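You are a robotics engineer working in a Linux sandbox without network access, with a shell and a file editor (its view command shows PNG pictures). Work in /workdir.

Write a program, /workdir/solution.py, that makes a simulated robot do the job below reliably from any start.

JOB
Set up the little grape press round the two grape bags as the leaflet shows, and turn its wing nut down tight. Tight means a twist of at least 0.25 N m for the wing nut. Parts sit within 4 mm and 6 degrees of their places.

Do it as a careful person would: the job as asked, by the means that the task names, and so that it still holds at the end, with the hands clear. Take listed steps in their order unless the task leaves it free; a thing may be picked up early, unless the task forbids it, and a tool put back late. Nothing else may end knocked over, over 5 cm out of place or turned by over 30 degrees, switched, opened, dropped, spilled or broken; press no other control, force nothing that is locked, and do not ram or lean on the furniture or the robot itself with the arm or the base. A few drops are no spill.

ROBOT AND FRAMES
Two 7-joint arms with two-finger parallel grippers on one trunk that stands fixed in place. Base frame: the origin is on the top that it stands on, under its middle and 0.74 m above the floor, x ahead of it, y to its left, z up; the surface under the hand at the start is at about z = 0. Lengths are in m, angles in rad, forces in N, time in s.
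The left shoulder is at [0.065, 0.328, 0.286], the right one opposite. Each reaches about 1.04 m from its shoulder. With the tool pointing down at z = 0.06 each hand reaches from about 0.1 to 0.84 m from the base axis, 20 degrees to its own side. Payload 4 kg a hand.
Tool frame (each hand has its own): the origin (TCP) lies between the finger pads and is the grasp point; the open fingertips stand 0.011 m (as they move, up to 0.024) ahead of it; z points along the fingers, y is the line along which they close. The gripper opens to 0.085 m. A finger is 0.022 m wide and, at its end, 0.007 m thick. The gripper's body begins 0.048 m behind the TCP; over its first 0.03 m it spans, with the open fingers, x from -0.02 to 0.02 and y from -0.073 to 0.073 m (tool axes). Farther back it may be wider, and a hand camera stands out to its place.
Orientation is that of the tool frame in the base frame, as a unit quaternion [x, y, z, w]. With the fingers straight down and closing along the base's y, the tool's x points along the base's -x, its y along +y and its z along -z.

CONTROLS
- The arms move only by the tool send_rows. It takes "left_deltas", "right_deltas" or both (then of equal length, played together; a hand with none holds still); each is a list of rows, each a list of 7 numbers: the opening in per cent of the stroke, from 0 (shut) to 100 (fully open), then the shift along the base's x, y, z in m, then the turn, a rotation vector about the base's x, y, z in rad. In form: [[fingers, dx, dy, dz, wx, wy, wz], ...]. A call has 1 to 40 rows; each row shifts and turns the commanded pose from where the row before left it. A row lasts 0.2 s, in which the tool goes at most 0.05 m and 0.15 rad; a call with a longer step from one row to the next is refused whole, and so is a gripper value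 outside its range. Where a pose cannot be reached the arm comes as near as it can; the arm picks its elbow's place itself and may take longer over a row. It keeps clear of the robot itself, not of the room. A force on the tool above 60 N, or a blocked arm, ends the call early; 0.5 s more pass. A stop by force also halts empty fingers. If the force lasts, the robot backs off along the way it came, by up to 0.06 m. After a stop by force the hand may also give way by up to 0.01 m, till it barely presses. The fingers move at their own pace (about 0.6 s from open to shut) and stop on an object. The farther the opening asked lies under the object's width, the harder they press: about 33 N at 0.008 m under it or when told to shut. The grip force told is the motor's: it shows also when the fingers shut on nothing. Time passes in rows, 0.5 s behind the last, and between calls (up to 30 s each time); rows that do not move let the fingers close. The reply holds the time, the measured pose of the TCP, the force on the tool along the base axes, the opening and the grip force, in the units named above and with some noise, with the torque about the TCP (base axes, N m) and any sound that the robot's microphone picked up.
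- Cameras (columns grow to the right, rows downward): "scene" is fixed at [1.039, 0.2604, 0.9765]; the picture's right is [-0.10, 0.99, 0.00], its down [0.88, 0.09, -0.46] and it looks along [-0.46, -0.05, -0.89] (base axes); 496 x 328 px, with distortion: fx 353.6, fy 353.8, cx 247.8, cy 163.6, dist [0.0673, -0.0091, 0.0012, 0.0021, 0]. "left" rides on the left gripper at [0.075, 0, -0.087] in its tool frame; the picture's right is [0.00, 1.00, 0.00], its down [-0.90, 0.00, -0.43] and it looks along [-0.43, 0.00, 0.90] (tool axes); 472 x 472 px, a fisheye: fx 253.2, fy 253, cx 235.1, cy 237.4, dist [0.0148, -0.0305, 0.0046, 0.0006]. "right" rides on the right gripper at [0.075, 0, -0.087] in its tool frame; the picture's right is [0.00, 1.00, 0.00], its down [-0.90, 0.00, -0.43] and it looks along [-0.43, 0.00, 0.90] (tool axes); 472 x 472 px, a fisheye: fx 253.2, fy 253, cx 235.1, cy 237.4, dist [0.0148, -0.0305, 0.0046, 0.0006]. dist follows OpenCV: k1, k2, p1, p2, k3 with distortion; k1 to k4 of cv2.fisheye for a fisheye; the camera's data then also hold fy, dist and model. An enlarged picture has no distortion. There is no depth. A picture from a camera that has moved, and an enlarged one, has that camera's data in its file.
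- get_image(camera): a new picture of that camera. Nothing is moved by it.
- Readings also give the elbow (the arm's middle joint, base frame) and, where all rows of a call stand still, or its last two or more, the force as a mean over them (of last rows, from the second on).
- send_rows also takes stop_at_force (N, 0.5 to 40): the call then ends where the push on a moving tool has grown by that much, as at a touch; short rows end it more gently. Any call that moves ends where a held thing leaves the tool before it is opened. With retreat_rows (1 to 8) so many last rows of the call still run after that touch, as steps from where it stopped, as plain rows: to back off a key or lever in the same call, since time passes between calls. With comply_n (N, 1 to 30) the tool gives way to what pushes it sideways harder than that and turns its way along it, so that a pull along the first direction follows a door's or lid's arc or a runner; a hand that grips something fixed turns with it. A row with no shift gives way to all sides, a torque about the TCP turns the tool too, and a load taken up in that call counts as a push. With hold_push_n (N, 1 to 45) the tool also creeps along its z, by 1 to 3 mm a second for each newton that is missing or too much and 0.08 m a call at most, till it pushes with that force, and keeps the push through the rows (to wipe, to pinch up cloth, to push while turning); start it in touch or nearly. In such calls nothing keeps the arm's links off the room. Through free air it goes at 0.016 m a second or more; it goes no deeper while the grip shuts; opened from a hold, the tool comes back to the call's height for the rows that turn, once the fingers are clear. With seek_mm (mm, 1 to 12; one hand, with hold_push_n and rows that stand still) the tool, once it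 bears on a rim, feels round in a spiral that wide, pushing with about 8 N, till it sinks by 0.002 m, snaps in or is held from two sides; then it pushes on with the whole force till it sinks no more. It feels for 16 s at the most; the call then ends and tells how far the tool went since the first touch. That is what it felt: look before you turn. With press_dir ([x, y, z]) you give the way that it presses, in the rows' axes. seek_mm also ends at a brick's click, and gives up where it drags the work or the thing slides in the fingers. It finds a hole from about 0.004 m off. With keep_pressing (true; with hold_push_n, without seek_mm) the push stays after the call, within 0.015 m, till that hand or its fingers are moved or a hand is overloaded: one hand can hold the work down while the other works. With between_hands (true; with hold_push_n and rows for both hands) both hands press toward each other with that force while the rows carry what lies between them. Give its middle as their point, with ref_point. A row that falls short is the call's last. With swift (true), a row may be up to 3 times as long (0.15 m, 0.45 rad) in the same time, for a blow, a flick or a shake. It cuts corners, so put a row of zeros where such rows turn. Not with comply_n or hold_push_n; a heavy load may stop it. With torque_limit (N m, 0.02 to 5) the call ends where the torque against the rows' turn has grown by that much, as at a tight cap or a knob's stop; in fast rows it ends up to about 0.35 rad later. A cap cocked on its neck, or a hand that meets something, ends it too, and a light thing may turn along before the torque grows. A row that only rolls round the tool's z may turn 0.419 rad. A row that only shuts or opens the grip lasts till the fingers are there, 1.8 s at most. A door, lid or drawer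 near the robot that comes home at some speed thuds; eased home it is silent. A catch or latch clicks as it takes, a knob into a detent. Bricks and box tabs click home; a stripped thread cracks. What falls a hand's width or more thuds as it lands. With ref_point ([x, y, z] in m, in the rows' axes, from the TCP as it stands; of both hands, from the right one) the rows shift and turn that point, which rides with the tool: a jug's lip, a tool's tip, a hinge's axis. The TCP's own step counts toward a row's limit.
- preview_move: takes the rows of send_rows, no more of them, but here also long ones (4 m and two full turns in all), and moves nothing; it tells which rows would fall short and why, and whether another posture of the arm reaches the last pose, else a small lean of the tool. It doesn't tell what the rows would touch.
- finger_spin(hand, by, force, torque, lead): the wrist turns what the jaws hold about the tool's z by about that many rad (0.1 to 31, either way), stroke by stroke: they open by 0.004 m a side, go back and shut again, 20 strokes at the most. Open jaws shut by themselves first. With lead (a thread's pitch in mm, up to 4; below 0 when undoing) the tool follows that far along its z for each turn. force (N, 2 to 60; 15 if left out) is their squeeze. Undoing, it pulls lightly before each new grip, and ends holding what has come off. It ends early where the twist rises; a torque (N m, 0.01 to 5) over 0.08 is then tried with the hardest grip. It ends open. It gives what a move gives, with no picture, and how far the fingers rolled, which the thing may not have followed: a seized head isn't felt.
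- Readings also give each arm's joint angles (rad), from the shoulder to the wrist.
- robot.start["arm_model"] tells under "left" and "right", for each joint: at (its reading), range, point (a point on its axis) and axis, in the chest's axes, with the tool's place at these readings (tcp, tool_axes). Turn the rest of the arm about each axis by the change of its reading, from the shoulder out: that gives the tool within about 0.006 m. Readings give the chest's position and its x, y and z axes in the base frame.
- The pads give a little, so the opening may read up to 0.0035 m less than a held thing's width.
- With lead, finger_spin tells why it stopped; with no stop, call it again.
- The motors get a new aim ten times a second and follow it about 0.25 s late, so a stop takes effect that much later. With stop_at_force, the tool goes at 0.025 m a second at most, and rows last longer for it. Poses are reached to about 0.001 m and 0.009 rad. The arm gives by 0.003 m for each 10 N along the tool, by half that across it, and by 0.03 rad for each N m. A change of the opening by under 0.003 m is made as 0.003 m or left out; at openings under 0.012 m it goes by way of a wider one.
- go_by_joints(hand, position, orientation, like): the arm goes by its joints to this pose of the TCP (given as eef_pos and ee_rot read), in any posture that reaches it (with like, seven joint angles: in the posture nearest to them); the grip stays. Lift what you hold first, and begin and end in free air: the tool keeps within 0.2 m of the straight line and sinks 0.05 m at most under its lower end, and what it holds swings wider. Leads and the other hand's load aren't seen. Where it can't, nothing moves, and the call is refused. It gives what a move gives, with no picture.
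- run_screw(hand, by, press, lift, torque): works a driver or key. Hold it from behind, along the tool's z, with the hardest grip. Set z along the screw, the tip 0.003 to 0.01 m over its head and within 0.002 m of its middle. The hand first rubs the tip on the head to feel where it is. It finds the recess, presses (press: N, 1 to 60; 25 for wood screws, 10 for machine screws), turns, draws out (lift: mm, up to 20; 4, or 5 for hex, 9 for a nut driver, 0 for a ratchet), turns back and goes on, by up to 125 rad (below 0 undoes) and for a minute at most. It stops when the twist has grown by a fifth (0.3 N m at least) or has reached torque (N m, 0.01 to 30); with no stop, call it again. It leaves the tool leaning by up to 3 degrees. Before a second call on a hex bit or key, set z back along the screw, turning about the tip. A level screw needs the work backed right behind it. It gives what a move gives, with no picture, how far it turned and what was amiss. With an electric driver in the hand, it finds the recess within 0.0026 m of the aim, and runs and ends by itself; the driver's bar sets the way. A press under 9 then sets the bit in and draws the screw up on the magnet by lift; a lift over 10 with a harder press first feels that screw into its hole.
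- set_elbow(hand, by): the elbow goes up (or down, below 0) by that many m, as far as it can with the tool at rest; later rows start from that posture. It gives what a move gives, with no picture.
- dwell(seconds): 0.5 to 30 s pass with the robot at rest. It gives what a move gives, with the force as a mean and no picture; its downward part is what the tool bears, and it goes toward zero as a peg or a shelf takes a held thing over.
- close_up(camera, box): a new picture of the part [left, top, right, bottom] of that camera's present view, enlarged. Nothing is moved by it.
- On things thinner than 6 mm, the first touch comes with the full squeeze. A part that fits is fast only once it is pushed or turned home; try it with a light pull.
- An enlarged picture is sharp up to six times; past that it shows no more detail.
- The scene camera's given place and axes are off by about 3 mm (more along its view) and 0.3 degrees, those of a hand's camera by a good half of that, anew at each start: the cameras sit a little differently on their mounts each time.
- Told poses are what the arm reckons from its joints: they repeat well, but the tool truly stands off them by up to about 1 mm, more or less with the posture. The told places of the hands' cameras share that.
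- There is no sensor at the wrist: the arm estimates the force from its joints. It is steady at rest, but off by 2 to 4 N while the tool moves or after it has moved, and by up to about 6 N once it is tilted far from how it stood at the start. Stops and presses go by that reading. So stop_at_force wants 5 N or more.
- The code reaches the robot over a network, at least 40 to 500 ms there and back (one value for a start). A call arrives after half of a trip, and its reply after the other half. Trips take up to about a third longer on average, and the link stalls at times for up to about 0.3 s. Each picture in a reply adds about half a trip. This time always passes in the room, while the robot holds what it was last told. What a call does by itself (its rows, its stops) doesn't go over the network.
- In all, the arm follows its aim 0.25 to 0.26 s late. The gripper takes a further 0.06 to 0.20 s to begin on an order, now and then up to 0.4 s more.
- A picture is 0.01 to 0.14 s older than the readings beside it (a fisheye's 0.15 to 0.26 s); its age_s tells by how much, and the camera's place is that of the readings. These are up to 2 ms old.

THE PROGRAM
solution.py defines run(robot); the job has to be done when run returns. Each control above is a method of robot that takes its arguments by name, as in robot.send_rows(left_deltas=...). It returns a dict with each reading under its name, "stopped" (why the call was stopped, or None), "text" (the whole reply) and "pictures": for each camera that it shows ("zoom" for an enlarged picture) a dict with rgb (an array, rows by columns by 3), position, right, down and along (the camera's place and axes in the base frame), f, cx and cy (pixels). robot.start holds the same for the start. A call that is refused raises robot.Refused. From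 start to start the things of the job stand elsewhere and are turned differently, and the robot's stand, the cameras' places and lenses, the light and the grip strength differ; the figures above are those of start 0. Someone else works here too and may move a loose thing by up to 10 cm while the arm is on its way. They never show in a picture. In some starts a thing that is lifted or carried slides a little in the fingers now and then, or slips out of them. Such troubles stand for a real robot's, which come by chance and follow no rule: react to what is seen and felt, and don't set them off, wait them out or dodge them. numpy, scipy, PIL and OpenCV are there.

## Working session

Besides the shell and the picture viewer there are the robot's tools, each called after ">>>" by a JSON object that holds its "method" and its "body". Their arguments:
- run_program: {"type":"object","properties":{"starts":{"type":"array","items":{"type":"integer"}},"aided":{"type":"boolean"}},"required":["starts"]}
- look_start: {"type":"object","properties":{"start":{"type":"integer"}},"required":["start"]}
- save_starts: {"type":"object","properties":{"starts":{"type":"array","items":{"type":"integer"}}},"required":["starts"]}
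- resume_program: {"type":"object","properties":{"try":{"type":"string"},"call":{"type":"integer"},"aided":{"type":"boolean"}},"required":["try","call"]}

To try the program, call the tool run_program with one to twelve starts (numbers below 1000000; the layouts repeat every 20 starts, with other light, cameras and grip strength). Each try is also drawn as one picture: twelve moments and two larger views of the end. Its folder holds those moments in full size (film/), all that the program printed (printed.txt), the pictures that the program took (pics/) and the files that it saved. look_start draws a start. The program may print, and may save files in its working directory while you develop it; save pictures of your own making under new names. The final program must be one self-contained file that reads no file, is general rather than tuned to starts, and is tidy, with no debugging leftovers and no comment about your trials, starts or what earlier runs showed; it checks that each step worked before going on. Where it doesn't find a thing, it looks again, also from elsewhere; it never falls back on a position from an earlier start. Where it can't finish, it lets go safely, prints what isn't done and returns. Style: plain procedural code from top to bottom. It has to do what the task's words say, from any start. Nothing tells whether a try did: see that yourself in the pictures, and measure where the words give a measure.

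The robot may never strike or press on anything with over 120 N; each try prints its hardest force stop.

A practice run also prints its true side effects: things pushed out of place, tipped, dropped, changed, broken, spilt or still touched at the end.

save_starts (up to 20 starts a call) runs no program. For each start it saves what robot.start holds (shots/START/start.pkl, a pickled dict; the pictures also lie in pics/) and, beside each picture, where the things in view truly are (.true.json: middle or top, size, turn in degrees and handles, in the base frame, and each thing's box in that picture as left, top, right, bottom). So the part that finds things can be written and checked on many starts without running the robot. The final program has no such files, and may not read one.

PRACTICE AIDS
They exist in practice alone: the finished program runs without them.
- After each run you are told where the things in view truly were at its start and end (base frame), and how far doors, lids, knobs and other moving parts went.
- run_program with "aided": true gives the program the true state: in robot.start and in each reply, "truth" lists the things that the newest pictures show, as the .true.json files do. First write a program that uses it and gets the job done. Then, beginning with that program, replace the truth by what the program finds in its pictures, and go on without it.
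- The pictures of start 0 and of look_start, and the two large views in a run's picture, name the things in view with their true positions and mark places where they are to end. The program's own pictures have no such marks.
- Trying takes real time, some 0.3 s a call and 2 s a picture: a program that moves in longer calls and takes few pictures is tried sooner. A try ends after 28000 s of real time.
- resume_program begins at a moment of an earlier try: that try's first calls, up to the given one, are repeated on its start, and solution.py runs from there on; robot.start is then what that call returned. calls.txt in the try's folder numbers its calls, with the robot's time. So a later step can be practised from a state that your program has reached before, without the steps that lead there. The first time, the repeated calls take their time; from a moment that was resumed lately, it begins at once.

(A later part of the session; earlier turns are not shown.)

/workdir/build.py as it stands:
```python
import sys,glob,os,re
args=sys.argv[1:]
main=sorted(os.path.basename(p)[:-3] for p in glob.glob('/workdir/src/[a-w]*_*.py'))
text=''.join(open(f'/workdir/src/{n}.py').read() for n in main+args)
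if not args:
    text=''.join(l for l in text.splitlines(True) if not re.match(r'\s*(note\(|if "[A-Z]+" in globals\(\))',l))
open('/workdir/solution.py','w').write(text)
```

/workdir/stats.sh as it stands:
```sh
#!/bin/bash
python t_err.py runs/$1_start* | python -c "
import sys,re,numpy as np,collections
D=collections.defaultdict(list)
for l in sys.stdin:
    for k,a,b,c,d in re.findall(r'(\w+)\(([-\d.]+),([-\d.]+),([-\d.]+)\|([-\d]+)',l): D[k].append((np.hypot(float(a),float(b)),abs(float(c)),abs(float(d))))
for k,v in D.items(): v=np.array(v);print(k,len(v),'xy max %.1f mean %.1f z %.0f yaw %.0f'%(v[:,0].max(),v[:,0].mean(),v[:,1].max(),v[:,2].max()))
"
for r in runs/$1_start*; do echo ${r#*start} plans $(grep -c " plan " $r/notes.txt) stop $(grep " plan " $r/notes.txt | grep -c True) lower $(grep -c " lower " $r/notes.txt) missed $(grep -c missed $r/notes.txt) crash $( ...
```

```bash
cd /workdir && ls && ./stats.sh 035 2>&1 | tail -60
```

```text
bak
build.py
dev.py
ed.py
lint.py
model_fit.pkl
mont.py
n.sh
pics
runs
shots
showview.py
solution.py
src
start0
stats.sh
t_126.py
t_blk.py
t_cal.py
t_cal2.py
t_chk.py
t_col.py
t_dbg.py
t_drag.py
t_drops.py
t_err.py
t_find.py
t_grip.py
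t_grip2.py
t_lay.py
t_leaf.py
t_load.py
t_loc.py
t_lying.py
t_lying2.py
t_model.py
t_obl.py
t_panfit.py
t_plan.py
t_pocket.py
t_pole.py
t_reach.py
t_review.py
t_s2.py
t_search.py
t_slide.py
t_staple.py
t_state.py
t_stfit.py
t_sy.py
v
bag 20 xy max 2.0 mean 1.1 z 0 yaw 2
hal 20 xy max 1.9 mean 0.8 z 0 yaw 1
sta 20 xy max 2.6 mean 1.3 z 0 yaw 2
boa 20 xy max 3.5 mean 1.1 z 0 yaw 2
blo 40 xy max 2.9 mean 1.1 z 0 yaw 2
pla 10 xy max 1.4 mean 0.8 z 0 yaw 0
nut 10 xy max 0.9 mean 0.6 z 0 yaw 0
147 plans 15 stop 0 lower 17 missed 0 crash 0 block 0.89
151 plans 16 stop 0 lower 14 missed 0 crash 0 plate 0.79
152 plans 15 stop 0 lower 15 missed 0 crash 0
153 plans 18 stop 0 lower 14 missed 0 crash 0 block 0.87 block 0.91 block 0.45 block 0.86
154 plans 14 stop 0 lower 14 missed 0 crash 0
155 plans 16 stop 0 lower 15 missed 0 crash 0
156 plans 17 stop 1 lower 14 missed 0 crash 0 half 0.78 half 0.79 staple 0.76
157 plans 14 stop 0 lower 14 missed 0 crash 0
158 plans 15 stop 0 lower 14 missed 0 crash 0 plate 0.77
159 plans 16 stop 0 lower 17 missed 0 crash 0 pan 0.41
```

```bash
cd /workdir && cat stats.sh n.sh t_err.py && ls runs | tail -15
```

```text
#!/bin/bash
python t_err.py runs/$1_start* | python -c "
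import sys,re,numpy as np,collections
D=collections.defaultdict(list)
for l in sys.stdin:
    for k,a,b,c,d in re.findall(r'(\w+)\(([-\d.]+),([-\d.]+),([-\d.]+)\|([-\d]+)',l): D[k].append((np.hypot(float(a),float(b)),abs(float(c)),abs(float(d))))
for k,v in D.items(): v=np.array(v);print(k,len(v),'xy max %.1f mean %.1f z %.0f yaw %.0f'%(v[:,0].max(),v[:,0].mean(),v[:,1].max(),v[:,2].max()))
"
for r in runs/$1_start*; do echo ${r#*start} plans $(grep -c " plan " $r/notes.txt) stop $(grep " plan " $r/notes.txt | grep -c True) lower $(grep -c " lower " $r/notes.txt) missed $(grep -c missed $r/notes.txt) crash $(grep -c CRASH $r/notes.txt) $(grep SEARCH $r/notes.txt | cut -d' ' -f3,4); done
#!/bin/bash
# n.sh RUN [pattern]
grep -E "${2:-CHAOS|SEARCH|TROUBLE|CRASH|plan|check|review|missed|tight}" runs/$1/notes.txt | cut -c1-${3:-170}
"""true placing errors (pan frame) from the last truth that shows each part, aided runs only"""
from dev import *
load('a_geom','b_shapes','c_fit','d_find','e_reach','f_plan'); globals().update(G)
np.set_printoptions(precision=1,suppress=True,linewidth=200)
def errors(run):
    last={};pan=None
    for f in sorted(glob.glob(f'runs/{run}/view*.pkl')):
        d=pickle.load(open(f,'rb'))
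        for k,T,t in truth_poses(d['truth'] or []):
            if k=='pan': pan=T
        if pan is None: continue
        for k,T,t in truth_poses(d['truth'] or []):
            if k in('pan','leaflet'): continue
            m=apply(inv(pan)@T,SHAPES[k]['middle'])
            for step,(kind,places) in enumerate(STEPS):
                for n,P in enumerate(places):
                    if kind=='nut': P=flat(0,0,NUT_SEAT)
                    e=m-apply(P,SHAPES[k]['middle'])
                    if kind==k and np.linalg.norm(e)<.012:
                        a=np.degrees(wrap(yaw_of(inv(pan@P)@T),np.pi)) if k not in('plate','nut') else 0
                        last[step,n]=(e*1000,a,t.get('tilt',0))
    return last
if __name__=='__main__':
    for run in sys.argv[1:]:
        L=errors(run.replace('runs/',''))
        print(run,' '.join('%s(%.1f,%.1f,%.0f|%.0f%s)'%(STEPS[s][0][:3],*e,a,'t%d'%t if t>1 else '') for (s,n),(e,a,t) in sorted(L.items())))
033_start143
033_start144
033_start149
034_start126
034_start150
035_start147
035_start151
035_start152
035_start153
035_start154
035_start155
035_start156
035_start157
035_start158
035_start159
```

```bash
cd /workdir && python t_err.py runs/035_start* ; ./n.sh 035_start159 ; wc -l src/*
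```

```text
runs/035_start147 bag(-1.1,-1.4,0|-1) bag(-1.2,0.4,0|0) hal(-0.4,-0.8,0|-1) hal(-1.9,-0.2,0|-1) sta(-2.2,-1.4,0|-1) sta(-0.0,1.4,0|-2) boa(0.1,-1.0,0|-1) boa(-1.4,-0.1,0|-2) blo(-0.1,-0.6,0|-1) blo(-1.2,-0.5,0|-2) blo(-1.1,-0.4,0|-1) blo(-1.2,-0.6,0|-1) pla(-0.1,0.4,0|0) nut(-0.2,-0.6,0|0)
runs/035_start151 bag(-0.0,-0.9,0|0) bag(1.0,-1.7,0|-1) hal(0.5,-1.0,0|-1) hal(-0.2,-0.9,0|-1) sta(0.2,-1.9,0|-1) sta(0.8,0.8,0|0) boa(-0.1,-0.5,0|-1) boa(-1.1,0.0,0|0) blo(-0.2,-1.5,0|-1) blo(-0.2,0.3,0|0) blo(0.7,-0.6,0|-2) blo(-0.4,0.1,0|-1) pla(-0.2,0.1,-0|0) nut(0.5,-0.6,0|0)
runs/035_start152 bag(0.0,0.4,0|0) bag(0.0,-0.6,0|0) hal(-1.0,0.1,0|1) hal(1.0,-0.3,0|1) sta(-1.2,1.4,0|1) sta(-0.8,-1.6,0|1) boa(-1.0,-0.1,0|1) boa(1.0,0.9,0|0) blo(-0.0,1.4,0|1) blo(1.0,-0.6,0|-1) blo(0.0,-0.6,0|1) blo(1.0,-0.6,0|1) pla(1.0,0.4,0|0) nut(0.0,0.4,0|0)
runs/035_start153 bag(0.0,-0.6,0|1) bag(0.0,-1.6,0|0) hal(0.0,-0.9,0|0) hal(-1.0,-0.3,0|-1) sta(-0.2,-0.6,0|-1) sta(1.2,0.4,0|0) boa(1.0,-1.1,0|-1) boa(0.0,-0.1,0|0) blo(1.0,0.4,0|0) blo(0.0,-0.6,0|0) blo(0.0,0.4,0|0) blo(-1.0,-0.6,0|0) pla(1.0,0.4,0|0) nut(0.0,-0.6,0|0)
runs/035_start154 bag(1.7,0.6,0|0) bag(-0.7,-0.6,0|0) hal(1.0,0.5,0|0) hal(0.6,0.3,0|0) sta(0.0,0.9,0|-1) sta(1.0,-0.9,0|-1) boa(0.1,-0.7,0|1) boa(1.7,0.1,0|0) blo(1.0,1.4,0|0) blo(0.6,-0.6,0|0) blo(-1.6,0.4,0|0) blo(0.2,1.4,0|0) pla(1.0,-1.0,0|0) nut(0.2,-0.4,0|0)
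runs/035_start155 bag(0.8,-0.5,0|1) bag(0.9,0.4,0|0) hal(0.3,0.2,0|0) hal(-0.6,0.6,0|0) sta(-0.7,-0.2,0|-2) sta(-0.6,0.9,0|0) boa(1.6,0.1,0|-2) boa(-1.0,-0.2,0|-1) blo(0.4,-1.1,-0|-2) blo(-0.7,0.9,0|-1) blo(0.7,1.5,0|-2) blo(-0.2,1.4,0|-2) pla(-0.7,0.4,0|0) nut(0.3,0.4,-0|0)
runs/035_start156 bag(-0.3,0.4,0|1) bag(-0.2,1.4,0|0) hal(0.3,0.2,0|0) hal(-0.6,0.6,0|0) sta(0.3,-0.1,0|0) sta(1.4,1.0,0|-1) boa(0.6,0.0,0|0) boa(-1.0,-0.2,0|0) blo(1.3,1.0,0|0) blo(0.3,-0.1,0|-1) blo(-0.1,-0.6,0|-1) blo(-0.2,0.4,0|0) pla(0.3,0.4,0|0) nut(0.3,0.4,0|0)
runs/035_start157 bag(0.5,0.4,0|1) bag(0.6,-0.6,0|0) hal(0.2,0.1,0|1) hal(0.9,-0.3,0|1) sta(0.4,1.4,0|0) sta(-0.3,-0.6,0|0) boa(0.4,-0.0,0|0) boa(-0.3,-0.2,0|1) blo(-0.4,-0.6,0|0) blo(0.5,0.4,0|0) blo(0.5,0.4,0|0) blo(-1.4,-0.7,0|1) pla(0.6,-0.6,0|0) nut(0.6,-0.6,0|0)
runs/035_start158 bag(0.7,-0.9,0|-2) bag(-0.0,0.4,0|1) hal(-0.0,0.4,0|-1) hal(-0.0,-0.2,0|-1) sta(-0.3,-1.3,0|1) sta(0.3,1.5,0|-1) boa(-0.0,0.2,0|-1) boa(-2.1,-0.6,0|0) blo(0.7,0.1,0|-1) blo(0.7,1.5,0|-1) blo(2.8,-0.6,0|-2) blo(-0.0,-0.6,0|-1) pla(-0.7,-0.6,0|0) nut(0.0,0.1,0|0)
runs/035_start159 bag(0.0,-1.6,0|1) bag(0.7,-1.7,0|1) hal(0.0,-1.0,0|0) hal(0.7,0.5,0|0) sta(-1.1,0.8,0|-1) sta(-0.4,-0.6,0|-1) boa(0.7,-3.4,0|0) boa(1.4,0.1,0|0) blo(-0.0,0.8,0|1) blo(0.0,0.8,0|0) blo(-0.7,0.1,0|0) blo(-0.7,-1.3,0|1) pla(-0.7,-0.6,0|0) nut(-0.7,-0.6,0|0)
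[38] plan bag left 1.8 [0.373, -0.085, 0.0] 0.062 [-0.748, 0.525, 0.061, 0.0, -0.209, -1.718] False
[61] check bag 0.98 0 [0.399, -0.055, -0.085] [-0.255, -0.017, 0.142]
[61] plan bag left 3.1 [0.326, 0.3, 0.0] 0.062 [-0.067, 0.36, 0.064, 0.0, 0.209, 0.133] False
[81] check bag 0.99 0 [0.813, -0.337, 0.138] [0.038, 0.201, -0.186]
[81] plan half left 1.0 [0.099, 0.107, 0.0] 0.03 [-1.314, 0.347, 0.117, 0.0, 0.314, -0.456] False
[101] check half 0.84 0 [0.057, -0.235, -1.699] [0.376, -0.431, -0.04]
[101] plan half left 1.0 [0.57, 0.344, 0.0] 0.04 [0.264, 0.525, 0.117, 0.0, 0.314, 0.718] False
[121] check half 0.8 0 [0.585, 0.675, -1.807] [-0.417, 0.117, -0.243]
[121] plan staple left 0.4 [0.511, -0.004, 0.004] 0.054 [-0.653, 0.629, 0.084, 0.0, 0.209, -0.129] False
[123] plan staple left 0.4 [0.523, -0.016, 0.004] 0.054 [-0.658, 0.645, 0.084, 0.0, 0.209, -0.137] False
[142] check staple 0.9 0 [0.53, 1.39, -0.128] [-0.127, 0.341, 0.474]
[142] plan staple left 0.7 [0.581, 0.046, 0.004] 0.054 [-0.5, 0.593, 0.094, 0.0, 0.0, -0.296] False
[161] check staple 0.92 0 [0.599, 0.024, -0.592] [-0.203, 0.204, 0.187]
[161] plan board left 2.6 [0.22, -0.184, 0.0] 0.04 [-1.383, 0.529, 0.063, 0.0, -0.105, 0.983] False
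[181] check board 0.93 0 [0.623, -0.689, -0.053] [-0.78, 0.015, -0.568]
[181] plan board left 4.5 [0.832, 0.361, 0.0] 0.04 [0.115, 0.703, 0.058, 0.0, -0.209, -0.371] False
[202] check board 0.95 0 [-0.282, -0.666, 0.012] [-0.595, -0.165, -0.091]
[202] plan block right 2.6 [0.326, 0.009, 0.0] 0.042 [0.759, 0.366, 0.048, 0.0, -0.209, 0.802] False
[233] TROUBLE the pan does not take the block, and is looked over  [0.487, 0.176, 0.17]
[251] SEARCH pan 0.41 [0.444, 0.166, 0.101] 1 [([0.442, 0.151, 0.105], 45.0, 0)]
[251] plan block left 2.6 [0.252, 0.096, 0.0] 0.042 [-0.804, 0.385, 0.048, 0.0, 0.209, 0.281] False
[270] check block 0.96 0 [-1.041, 0.305, 0.612] [0.068, 0.695, 1.27]
[270] plan block left 3.7 [0.714, 0.349, 0.0] 0.042 [-0.049, 0.663, 0.05, 0.0, -0.105, 1.78] False
[290] check block 0.96 0 [-0.05, 0.545, -0.021] [-0.002, -0.217, -0.228]
[290] plan block left 1.5 [0.609, 0.294, 0.0] 0.042 [-0.095, 0.604, 0.05, 0.0, 0.105, -0.29] False
[309] check block 0.87 0 [-0.108, -0.237, -0.079] [-0.037, 0.839, 0.841]
[309] plan block left 1.5 [0.359, -0.199, 0.0] 0.042 [-0.972, 0.58, 0.05, 0.0, -0.105, -1.109] False
[329] check block 0.8 0 [0.518, -0.932, 0.166] [0.092, 0.288, -0.07]
[329] plan plate left 0.8 [0.073, -0.084, 0.0] 0.056 [-1.486, 0.44, 0.057, 0.0, 0.105, 0.7] False
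[348] check plate 0.86 0 [0.217, 0.214, 0.043] [0.105, 0.181, 0.22]
[348] plan nut left 0.5 [0.719, 0.594, 0.0] 0.054 [0.381, 0.71, 0.053, 0.0, 0.0, -0.898] False
[516] tight
   160 src/a_geom.py
   165 src/b_shapes.py
   163 src/c_fit.py
   171 src/d_find.py
   212 src/e_reach.py
   276 src/f_plan.py
   132 src/g_move.py
   255 src/h_look.py
   189 src/hh_search.py
   242 src/i_work.py
   213 src/j_job.py
    59 src/x_basic.py
     4 src/x_c1.py
    18 src/x_c2.py
    49 src/x_chaos.py
    59 src/x_dev.py
    21 src/x_elbow.py
    24 src/x_explore.py
    44 src/x_nut.py
    42 src/x_param.py
    24 src/x_pocket.py
    33 src/x_probe.py
    31 src/x_run.py
    17 src/x_survey.py
  2603 total
```

```bash
cd /workdir && cat src/j_job.py
```

```text
# ---------------------------------------------------------------- the job

MOST_MOVES, MOST_MISHAPS = 90, 8


def near_press(world, thing, margin):
    return np.linalg.norm((middle_of(thing) - the_pan(world)["pose"][:3, 3])[:2]) < 0.11 + margin


def strays(world):
    """The parts that lie in the pan but are not in place, the uppermost first."""
    inside = [t for t in world["things"] if t.get("astray") and near_press(world, t, 0) and middle_of(t)[2] > FLOOR]
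    return sorted(inside, key=lambda thing: -middle_of(thing)[2])


def sits(world, thing, place, slack):
    """Whether a part sits within the slack (m) of a place, and is tilted and turned off it by as little."""
    kind, target = thing["kind"], the_pan(world)["pose"] @ place
    off = middle_of(thing) - apply(target, SHAPES[kind]["middle"])
    proud = np.abs(outline_of(thing)[:, 2] - outline_of(dict(thing, pose=target))[:, 2]).max()
    tilt = np.arccos(min(1, thing["pose"][2, 2]))
    turned = 0 if kind == "plate" else min(gap(T, thing["pose"])[1] for T in alike(kind, target))
    return max(np.hypot(*off[:2]), abs(off[2]), proud - 0.002) < slack and max(tilt, turned) < 28 * slack


def tighten(world, hand, step, nut):
    """Runs the wing nut, which is on the spindle, down and tight."""
    if not world["load"]:
        hover_over(world, hand, nut["pose"][:3, 3], 0)
        regrip_nut(world, hand, nut)
    screw_down(world, hand, nut)
    note("tight")
    release(world, hand)
    nut.update(step=step, seat=0, astray=False)


def plan_step(world, kind, options):
    """The next move towards one of the options (place, drop) for a kind; what lies astray in the press comes first."""
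    loose = strays(world) or [t for t in world["things"] if t["kind"] == kind and "step" not in t]
    expect(not loose and "no %s is found" % kind)
    first = loose[0]
    if len(strays(world)) > 1 or first["kind"] != kind:
        plan = plan_removal(world, loose)
    else:
        targets = [(shifted(the_pan(world)["pose"] @ place, drop * UP), 200 * drop) for place, drop in options]
        plan = plan_part(world, loose, targets)
    if not plan:
        first["boxed_in"] = first.get("boxed_in", 0) + 1
        lose(first, "cannot be gripped where it lies")
    plan["thing"]["boxed_in"] = 0
    return plan


def advance(world, step):
    """Makes one move of a step: books a part that sits well, clears the press, or brings a part in or nearer."""
    kind, slack = STEPS[step][0], 0.0032 + 0.0004 * world["redone"][step]
    for thing in (t for t in strays(world) if t["kind"] == kind):
        if thing.get("threaded"):
            return tighten(world, thing["threaded"], step, thing)
        for seat, place in free_places(world, step):
            if kind != "nut" and not thing.get("in_the_way") and sits(world, thing, place, slack):
                return thing.update(step=step, seat=seat, astray=False)
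    world["redone"][step] += bool(strays(world))
    options = [(T, drop) for _, place in free_places(world, step)
               for T in alike(kind, place) for drop in DROPS.get(kind, (0,))]
    plan = pick(world, lambda: plan_step(world, kind, options))
    hand, thing = plan["hand"], plan["thing"]
    if "stop" in plan:
        return set_down(world, hand, plan["stop"])
    place, drop = options[plan["choice"]]
    lower(world, hand, place, drop)
    thing["astray"] = True
    if kind == "nut":
        thing["threaded"] = hand
        return tighten(world, hand, step, thing)
    release(world, hand)
    check_place(world, hand, thing, place)


def put_away(world):
    """Frees the hand: what it still holds goes back to where it came from, or else to a free spot on the table."""
    hand, load = world["busy"], world["load"]
    world["reading"] = world["robot"].dwell(seconds=0.8)
    for who, goal in world["goals"] if not load or holds(world, hand) else ():
        world["failures"][who].append(goal)
    world["goals"] = []
    if load and load.get("threaded"):
        release(world, hand)
    elif load and holds(world, hand):
        targets = load["source"] + [T for spot in free_spots(world, load) for T in rests_at(load["kind"], spot)]
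        expect(not targets and "there is no room on the table for the %s" % load["kind"])
        costs = effort(world, hand, np.array(targets) @ inv(load["held"]), 1.3)
        costs[:len(load["source"])] -= 4
        load["source"] = []
        set_down(world, hand, targets[costs.argmin()])
    elif load:
        load.update(pose=tool(world, hand) @ load["held"], lost=True)
        world["fallen"].add(load["kind"])
        world["load"] = None


def review_press(world, views):
    """Takes a part that has been knocked out of its place off the books, and with it the parts of later steps."""
    knocked = len(STEPS)
    for thing in sorted((t for t in the_press(world) if "step" in t), key=lambda t: t["step"]):
        before = refit(world, views, thing, freedom((0.001, 0.001, 0.001), (0.5, 0.5, 1)), search=False)[1]
        T, share, count = refit(world, views, thing, freedom((0.008, 0.008, 0.003), (4, 4, 10)))
        note("review", thing["kind"], round(before, 2), round(share, 2), count, 1000 * distance(thing, dict(thing, pose=T)))
        if count > 90 and (share < 0.45 or share > before + 0.05):
            thing.update(pose=T, lost=share < 0.6)
        place = STEPS[thing["step"]][1][thing["seat"]]
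        if thing["step"] > knocked or thing.get("lost") or not sits(world, thing, place, 0.0048):
            knocked = min(knocked, thing.pop("step"))
            thing["astray"] = True


def search_for_lost(world):
    """Searches for each thing that is lost, and forgets one that is not found near where it was."""
    for thing in iter(lambda: next((t for t in world["things"] if t.get("lost")), None), None):
        known = sum(t["kind"] == thing["kind"] and not t.get("lost") for t in world["things"])
        views = search_for(world, thing) if known < COUNTS[thing["kind"]] else None
        if not views and thing["kind"] == "pan":
            thing["lost"] = False
        elif not views:
            world["things"] = [t for t in world["things"] if t is not thing]
        elif near_press(world, thing, SHAPES[thing["kind"]]["radius"]):
            review_press(world, views)


def open_up(world):
    """Marks the parts of the latest step to be taken off again, so that the fingers get at a stray."""
    placed = [thing for thing in the_press(world) if "step" in thing]
    latest = max((thing["step"] for thing in placed), default=None)
    for thing in placed:
        if thing["step"] == latest:
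            del thing["step"]
            thing.update(astray=True, in_the_way=True)


def regroup(world):
    """After a mishap: frees the hand and finds what is lost; after several, takes stock of the table anew."""
    put_away(world)
    if (np.abs(joints(world, world["busy"])[[2, 4]]) > (0.6, 1.9)).any():
        park(world, world["busy"])
    search_for_lost(world)
    if any(thing.get("boxed_in", 0) > 1 and thing["kind"] in ("bag", "half", "staple") for thing in strays(world)):
        open_up(world)
    for thing in [t for t in world["things"] if t.get("boxed_in", 0) > 1 and middle_of(t)[2] < 0.028]:
        succeeds(world, 1, drag_clear, thing)
        search_for_lost(world)
    if world["mishaps"] % 3 == 0:
        world["things"] = [t for t in world["things"]
                           if t["kind"] in ("pan", "leaflet") or "step" in t or t.get("astray")]
    if missing(world):
        survey(world)
        sharpen(world)
        search_for_lost(world)
    note([(t["kind"], np.round(middle_of(t)[:2], 3).tolist(), round(np.degrees(yaw_of(t["pose"])))) for t in world["things"] if "step" not in t])


def begin(world):
    """Takes stock of the table, and finds how the hands' cameras sit."""
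    world["things"] = []
    unfold(world)
    survey(world)
    for hand in ("right", "left"):
        calibrate(world, hand)
    sharpen(world)
    note([(t["kind"], np.round(middle_of(t)[:2], 3).tolist(), round(np.degrees(yaw_of(t["pose"])))) for t in world["things"]])


def let_down(world):
    """Lowers the load where it is till it bears on something, and lets it go."""
    hand = world["busy"]
    feel(world, hand, [shifted(tool(world, hand), (0.012 - tool(world, hand)[2, 3]) * UP)], 8)
    release(world, hand)


def assemble(world):
    """Works on the first of the leaflet's steps that is not done, till all are or too many moves in a row go wrong."""
    for _ in range(MOST_MOVES):
        if not open_steps(world) or world["mishaps"] > MOST_MISHAPS:
            return
        if succeeds(world, 1, advance, open_steps(world)[0]):
            world["mishaps"], world["goals"] = 0, []
        else:
            world["mishaps"] += 1
            if not succeeds(world, 3, regroup):
                return


def run(robot):
    world = {
        "robot": robot, "reading": robot.start,
        "opening": dict.fromkeys(HANDS, STROKE),     # what each gripper is told
        "mounts": dict.fromkeys(HANDS, np.eye(4)),   # how each hand's camera sits off its told place
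        "busy": None, "load": None,                  # the hand that is at work, and what it holds
        "things": [], "fallen": set(),               # what is known on the table, and the kinds that have slipped
        "bare": np.zeros(TABLE_SIZE, bool),          # where bare table was seen
        "goals": [],                                 # the tool poses of the present move
        "failures": {hand: [] for hand in HANDS},    # tool poses at which a move went wrong
        "mishaps": 0, "redone": [0] * len(STEPS),    # moves gone wrong in a row, and parts set anew in each step
    }
    if succeeds(world, 3, begin):
        assemble(world)
    if not succeeds(world, 3, put_away) and world["load"]:
        succeeds(world, 1, let_down)
    if world["busy"] and not succeeds(world, 3, park, world["busy"]):
        print("Not done: the hands are not clear.")
    undone = ["%s (%d)" % (STEPS[step][0], len(free_places(world, step))) for step in open_steps(world)]
    print("Not done: " + ", ".join(undone) + "." if undone else "The press is set up and its wing nut is tight.")
```

```bash
cd /workdir && ls runs/035_start157 | grep -v '^view' ; cat runs/035_start157/printed.txt; tail -30 runs/035_start157/calls.txt; cat src/i_work.py
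```

```text
calls.txt
film
film.png
notes.txt
pics
printed.txt
solution.py
The press is set up and its wing nut is tight.
403 975.6 s send_rows
404 977.5 s send_rows
405 980.0 s send_rows
406 980.2 s close_up
407 988.0 s send_rows
408 991.1 s send_rows
409 993.4 s send_rows
410 995.0 s send_rows
411 997.2 s dwell
412 998.9 s send_rows
413 1001.1 s dwell
414 1012.6 s send_rows
415 1016.5 s send_rows
416 1018.7 s dwell
417 1020.4 s send_rows
418 1022.6 s dwell
419 1025.5 s send_rows
420 1027.7 s dwell
421 1029.4 s send_rows
422 1031.5 s dwell
423 1032.8 s send_rows
424 1035.0 s dwell
425 1036.7 s send_rows
426 1038.8 s dwell
427 1040.3 s send_rows
428 1042.2 s send_rows
429 1044.8 s send_rows
430 1046.2 s dwell
431 1051.0 s send_rows
432 1054.8 s go_by_joints


# ---------------------------------------------------------------- picking and placing

# how high a part hovers over its place before it is lowered
HOVER = {"bag": 0.03, "half": 0.03, "staple": 0.04, "board": 0.062, "block": 0.034, "plate": 0.062, "nut": 0.024}
# from how high a part may be let go where the basket leaves the fingers no room
DROPS = {"board": (0, 0.005, 0.01, 0.015)}
PITCH, TIGHT_TWIST = 0.002, 0.5


def has_moved(world, hand, thing, slack):
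    before = thing["pose"]
    if not locate(world, hand, thing):
        look_for(world, hand, thing)
        return True
    shift, angle = gap(before, thing["pose"])
    return shift > slack or angle > 18 * slack


def close_on(world, plan, slack):
    """Goes down to the thing of a plan and shuts the fingers. Returns whether they hold it."""
    hand, thing = plan["hand"], plan["thing"]
    world["opening"][hand], world["goals"] = plan["opening"], [(hand, thing["pose"] @ plan["take"])]
    travel(world, hand, above(hand, thing["pose"] @ plan["take"], 0.09))
    if has_moved(world, hand, thing, slack):
        return False
    expect(glide(world, hand, above(hand, thing["pose"] @ plan["take"], 0.035)))
    if has_moved(world, hand, thing, slack):
        return False
    grasp = thing["pose"] @ plan["take"]
    expect(glide(world, hand, above(hand, grasp, 0.03)))
    feel(world, hand, [grasp], 9)
    if gap(tool(world, hand), grasp)[0] < 0.003:
        set_jaws(world, hand, 0)
        note("grip", jaw_width(world, hand), world["reading"][hand + "_grasp_force"], gap(tool(world, hand), grasp))
        if -0.005 < jaw_width(world, hand) - plan["width"] < 0.004 + 0.02 * gap(plan["take"], plan["grip"])[1]:
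            return True
        set_jaws(world, hand, plan["opening"])
    note("missed", gap(tool(world, hand), grasp))
    expect(glide(world, hand, above(hand, grasp, 0.09)))
    if not has_moved(world, hand, thing, slack):
        world["failures"][hand].append(grasp)
    return False


def pick(world, make_plan):
    """Takes up the thing of a plan, which is made anew whenever the thing has moved. Returns the plan."""
    for slack in (0.005, 0.005, 0.007, 0.009, 0.009):
        plan = make_plan()
        hand, thing = plan["hand"], plan["thing"]
        note("plan", thing["kind"], hand, round(plan["cost"], 1), thing["pose"][:3, 3], plan["opening"], stances_of(hand, thing["pose"] @ plan["take"])[0], "stop" in plan)
        if close_on(world, plan, slack):
            break
    else:
        lose(thing, "cannot be taken up")
    world["load"] = thing
    held = inv(plan["grip"]) @ plan["take"] @ inv(tool(world, hand)) @ thing["pose"]
    source = [] if thing.get("astray") else [thing["pose"]]
    thing.update(held=held, width=plan["width"], depth_error=None, in_the_way=False, source=source)
    lifted = above(hand, tool(world, hand), 0.04 if thing["kind"] == "staple" else 0.025)
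    expect(glide(world, hand, lifted, stride=0.008))
    thing["pose"] = tool(world, hand) @ thing["held"]
    seen = sight_load(world, hand, [look(world, hand, outline_of(thing))])
    expect(not seen and "the %s is not seen in the fingers" % thing["kind"])
    return plan


def release(world, hand, back=0.0):
    """Opens the fingers a little, and draws them back along their length by so much and then straight up."""
    load = world["load"]
    load["pose"] = tool(world, hand) @ load["held"]
    set_jaws(world, hand, max(jaw_width(world, hand), load["width"]) + RELEASE)
    world["load"] = None
    clear = tool(world, hand) @ pose(-back * UP)
    feel(world, hand, [clear, above(hand, clear, 0.02)], 10)
    expect(glide(world, hand, above(hand, tool(world, hand), 0.06)))


def the_basket(world):
    return [thing for thing in the_press(world) if thing["kind"] == "half"]


def eyes_near(world, T):
    """The two eyes of the basket that are nearest to a pose."""
    eyes = np.concatenate([apply(half["pose"], EYE * [(1, 1, 1), (-1, 1, 1)]) for half in the_basket(world)])
    return eyes[np.argsort(np.linalg.norm(eyes - T[:3, 3], axis=1))[:2]]


def target_of(world, kind, place):
    """The pose of a place; for a staple, midway between the basket's eyes as they stand."""
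    target = the_pan(world)["pose"] @ place
    if kind == "staple":
        target[:2, 3] = eyes_near(world, target).mean(0)[:2]
    return target


def aim(world, hand, place):
    """Sights the load and the press together. Returns the load's target."""
    load = world["load"]
    load["pose"] = tool(world, hand) @ load["held"]
    near = apply(target_of(world, load["kind"], place), SHAPES[load["kind"]]["corners"])
    views = [look(world, hand), look(world, hand, np.r_[outline_of(load), near])]
    expect(not sight_load(world, hand, views[1:]) and "the %s is not seen in the fingers" % load["kind"])
    sight_press(world, views)
    if load["kind"] == "staple":
        spans = freedom((0.001, 0.001, 0.0005), (0, 0, 0.7))
        for half in the_basket(world):
            half["pose"] = refit(world, views[1:], half, spans, search=False)[0]
        note("eyes", apply(inv(the_pan(world)["pose"]), eyes_near(world, load["pose"])) * 1000)
    return target_of(world, load["kind"], place)


def lower(world, hand, place, drop):
    """Brings the load over its place in the press and lowers it there."""
    load, kind = world["load"], world["load"]["kind"]
    target, rise = target_of(world, kind, place), HOVER[kind] * UP
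    aside = 0.02 * unit((apply(target, SHAPES[kind]["middle"]) - the_pan(world)["pose"][:3, 3]) * (1, 1, 0))
    if kind in ("plate", "nut"):
        aside = -0.06 * unit((target @ inv(load["held"]))[:3, 0] * (1, 1, 0))
    aside *= kind != "staple"
    world["goals"].append((hand, target @ inv(load["held"])))
    travel(world, hand, shifted(target, rise + aside) @ inv(load["held"]))
    for force in (8, 12, 16):
        goal = aim(world, hand, place) @ inv(load["held"])
        expect(glide(world, hand, shifted(goal, rise), stride=0.008))
        if not feel(world, hand, [shifted(goal, rise - 0.007 * UP)], 8):
            feel(world, hand, [shifted(goal, rise - 0.011 * UP), shifted(goal, drop * UP)], force)
        short = tool(world, hand)[2, 3] - goal[2, 3]
        note("lower", (tool(world, hand)[:3, 3] - goal[:3, 3]) * 1000, world["reading"]["stopped"] and world["reading"]["stopped"][:40], world["reading"][hand + "_ft_force"])
        if short < drop + (0.003 if world["reading"]["stopped"] else 0.005):
            return
        expect(not holds(world, hand) and "the %s has left the fingers" % kind)
        back_up = shifted(tool(world, hand), rise - short * UP)
        expect(glide(world, hand, back_up, shifted(goal, rise + aside), stride=0.008))
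    lose(the_pan(world), "does not take the %s, and is looked over" % kind)


def set_down(world, hand, target):
    """Stands the load on the table, or a staple in its holder."""
    load = world["load"]
    world["goals"].append((hand, target @ inv(load["held"])))
    travel(world, hand, above(hand, target @ inv(load["held"]), 0.04))
    load["pose"] = tool(world, hand) @ load["held"]
    seen = sight_load(world, hand, [look(world, hand, outline_of(load))])
    if load["kind"] == "staple" and target[2, 2] > 0.99:
        holder = [thing for thing in world["things"] if thing["kind"] == "holder"][0]
        if not locate(world, hand, holder):
            lose(holder, "is not where it was")
        target = min(free_slots(world), key=lambda slot: sum(gap(slot, target)))
    goal = target @ inv(load["held"])
    feel(world, hand, [above(hand, goal, 0.032), goal], 8)
    note("set down", (tool(world, hand)[:3, 3] - goal[:3, 3]) * 1000, world["reading"]["stopped"] and world["reading"]["stopped"][:40])
    if tool(world, hand)[2, 3] > goal[2, 3] + 0.015:
        glide(world, hand, above(hand, goal, 0.04))
        raise RuntimeError("the %s cannot be set down there" % load["kind"])
    release(world, hand, 0.035 * (load["kind"] == "half"))
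    load.update(pose=target, astray=target[2, 2] < 0.99)
    if not seen:
        lose(load, "was set down unseen")


def drag_clear(world, thing):
    """Draws a part that the fingers cannot get round along the table, with their shut tips pressed on it."""
    plan = plan_drag(world, thing)
    expect(not plan and "the %s cannot be drawn into the open" % thing["kind"])
    hand, touch, shift = plan
    note("DRAG", thing["kind"], hand, touch[:3, 3], touch[:3, 2], shift)
    world["opening"][hand] = 0.0
    travel(world, hand, above(hand, touch, 0.05))
    feel(world, hand, [above(hand, touch, 0.01), shifted(touch, -0.004 * UP)], 6)
    play(world, hand, np.tile(np.r_[shift / 15, 0, 0, 0], (15, 1)), hold_push_n=8, press_dir=[0, 0, -1])
    note("dragged", tool(world, hand)[:3, 3], world["reading"]["stopped"])
    thing.update(pose=shifted(thing["pose"], shift), lost=True, boxed_in=0)
    expect(glide(world, hand, above(hand, tool(world, hand), 0.06)))


def check_place(world, hand, thing, place):
    """Looks at a part that was let go, and finds how it truly lies."""
    view = look(world, hand)
    thing["pose"] = the_pan(world)["pose"] @ place
    sight_press(world, [view])
    spans = freedom((0.003, 0.003, 0.002), (1.5, 1.5, 6))
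    thing["pose"], share, _ = pin_down(world, view, thing, spans, [the_pan(world)["pose"] @ place])
    note("check", thing["kind"], round(share, 2), 0, (middle_of(thing) - middle_of(dict(thing, pose=the_pan(world)["pose"] @ place))) * 1000, np.degrees(rotvec((inv(the_pan(world)["pose"] @ place) @ thing["pose"])[:3, :3])))
    if share < 0.45:
        lose(thing, "is not seen in its place")


def roll_of(hand, T):
    return stances_of(hand, T)[0, 5]


def regrip_nut(world, hand, nut):
    """Turns the open hand back above the nut's wings, and takes the nut by its hub."""
    nut["pose"] = flat(*nut["pose"][:3, 3], yaw_of(nut["pose"]))
    views = [look(world, hand, outline_of(nut))]
    starts = [nut["pose"] @ flat(0, 0, 0, yaw) for yaw in np.arange(0, np.pi, np.pi / 5)]
    nut["pose"], share, _ = refit(world, views, nut, freedom((0.002, 0.002, 0.003), (0, 0, 22)), starts)
    note("nut", round(share, 2), nut["pose"][:3, 3] * 1000, np.degrees(yaw_of(nut["pose"])), [(t["centre"], t["yaw"]) for t in DEV.get("truth", []) if t["name"] == "wing nut"])
    if share < 0.45:
        lose(nut, "is not seen on the spindle")
    grasps = [nut["pose"] @ flat(0, 0, 0.006 + linkage(nut["width"])[1], yaw) @ pose(R=DOWN) for yaw in (0, np.pi)]
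    grasp = min(grasps, key=lambda T: abs(roll_of(hand, T) - 0.9))
    world["opening"][hand] = nut["width"] + 0.016
    travel(world, hand, shifted(grasp, 0.045 * UP))
    feel(world, hand, [shifted(grasp, 0.035 * UP), grasp], 9)
    set_jaws(world, hand, 0)
    world["load"], nut["held"] = nut, inv(tool(world, hand)) @ nut["pose"]
    expect(not holds(world, hand) and "the fingers missed the wing nut")


def is_tight(world, hand):
    """Measures the twist that the wing nut puts up against a small further turn."""
    before = world["robot"].dwell(seconds=1.5)[hand + "_wrist_torque"][2]
    play(world, hand, np.tile([0, 0, 0, 0, 0, -0.008], (5, 1)))
    world["reading"] = world["robot"].dwell(seconds=1.5)
    note("twist", before, world["reading"][hand + "_wrist_torque"][2])
    return world["reading"][hand + "_wrist_torque"][2] - before > TIGHT_TWIST


def screw_down(world, hand, nut):
    """Turns the wing nut down in half turns, and slowly at the last, till it is tight."""
    slowly = False
    for _ in range(70):
        if roll_of(hand, tool(world, hand)) < -1.35 or not holds(world, hand):
            release(world, hand)
            regrip_nut(world, hand, nut)
        T = tool(world, hand)
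        if slowly:
            stride, sink, options = 0.025, 0.025 * PITCH / (2 * np.pi), {"torque_limit": 0.5}
        else:
            stride, sink, options = 0.12, 0, {"torque_limit": 0.35, "hold_push_n": 6}
        rows = np.tile([0, 0, -sink, 0, 0, -stride], (min(40, int((roll_of(hand, T) + 1.6) / stride) + 1), 1))
        stop = play(world, hand, rows, ref_point=(T[:3, :3] @ nut["held"][:3, 3] * (1, 1, 0)).tolist(), **options)
        nut["pose"] = tool(world, hand) @ nut["held"]
        note("turn", slowly, round(roll_of(hand, tool(world, hand)) - roll_of(hand, T), 3), nut["pose"][:3, 3] * 1000, world["reading"][hand + "_ft_force"], world["reading"][hand + "_wrist_torque"], stop and stop[:70])
        if stop and "torque" in stop and nut["pose"][2, 3] < NUT_SEAT + 0.0035:
            slowly = True
            if is_tight(world, hand):
                return
    raise RuntimeError("the wing nut does not get tight")
```

```bash
cd /workdir && python build.py && python lint.py && cmp solution.py bak/final_2.py; wc -l solution.py; grep -n "note\|DEV\|truth\|open(\|pickle" solution.py | head
```

```text
lines 2152 long []
unused top ['run'] twice set()
2152 solution.py
```

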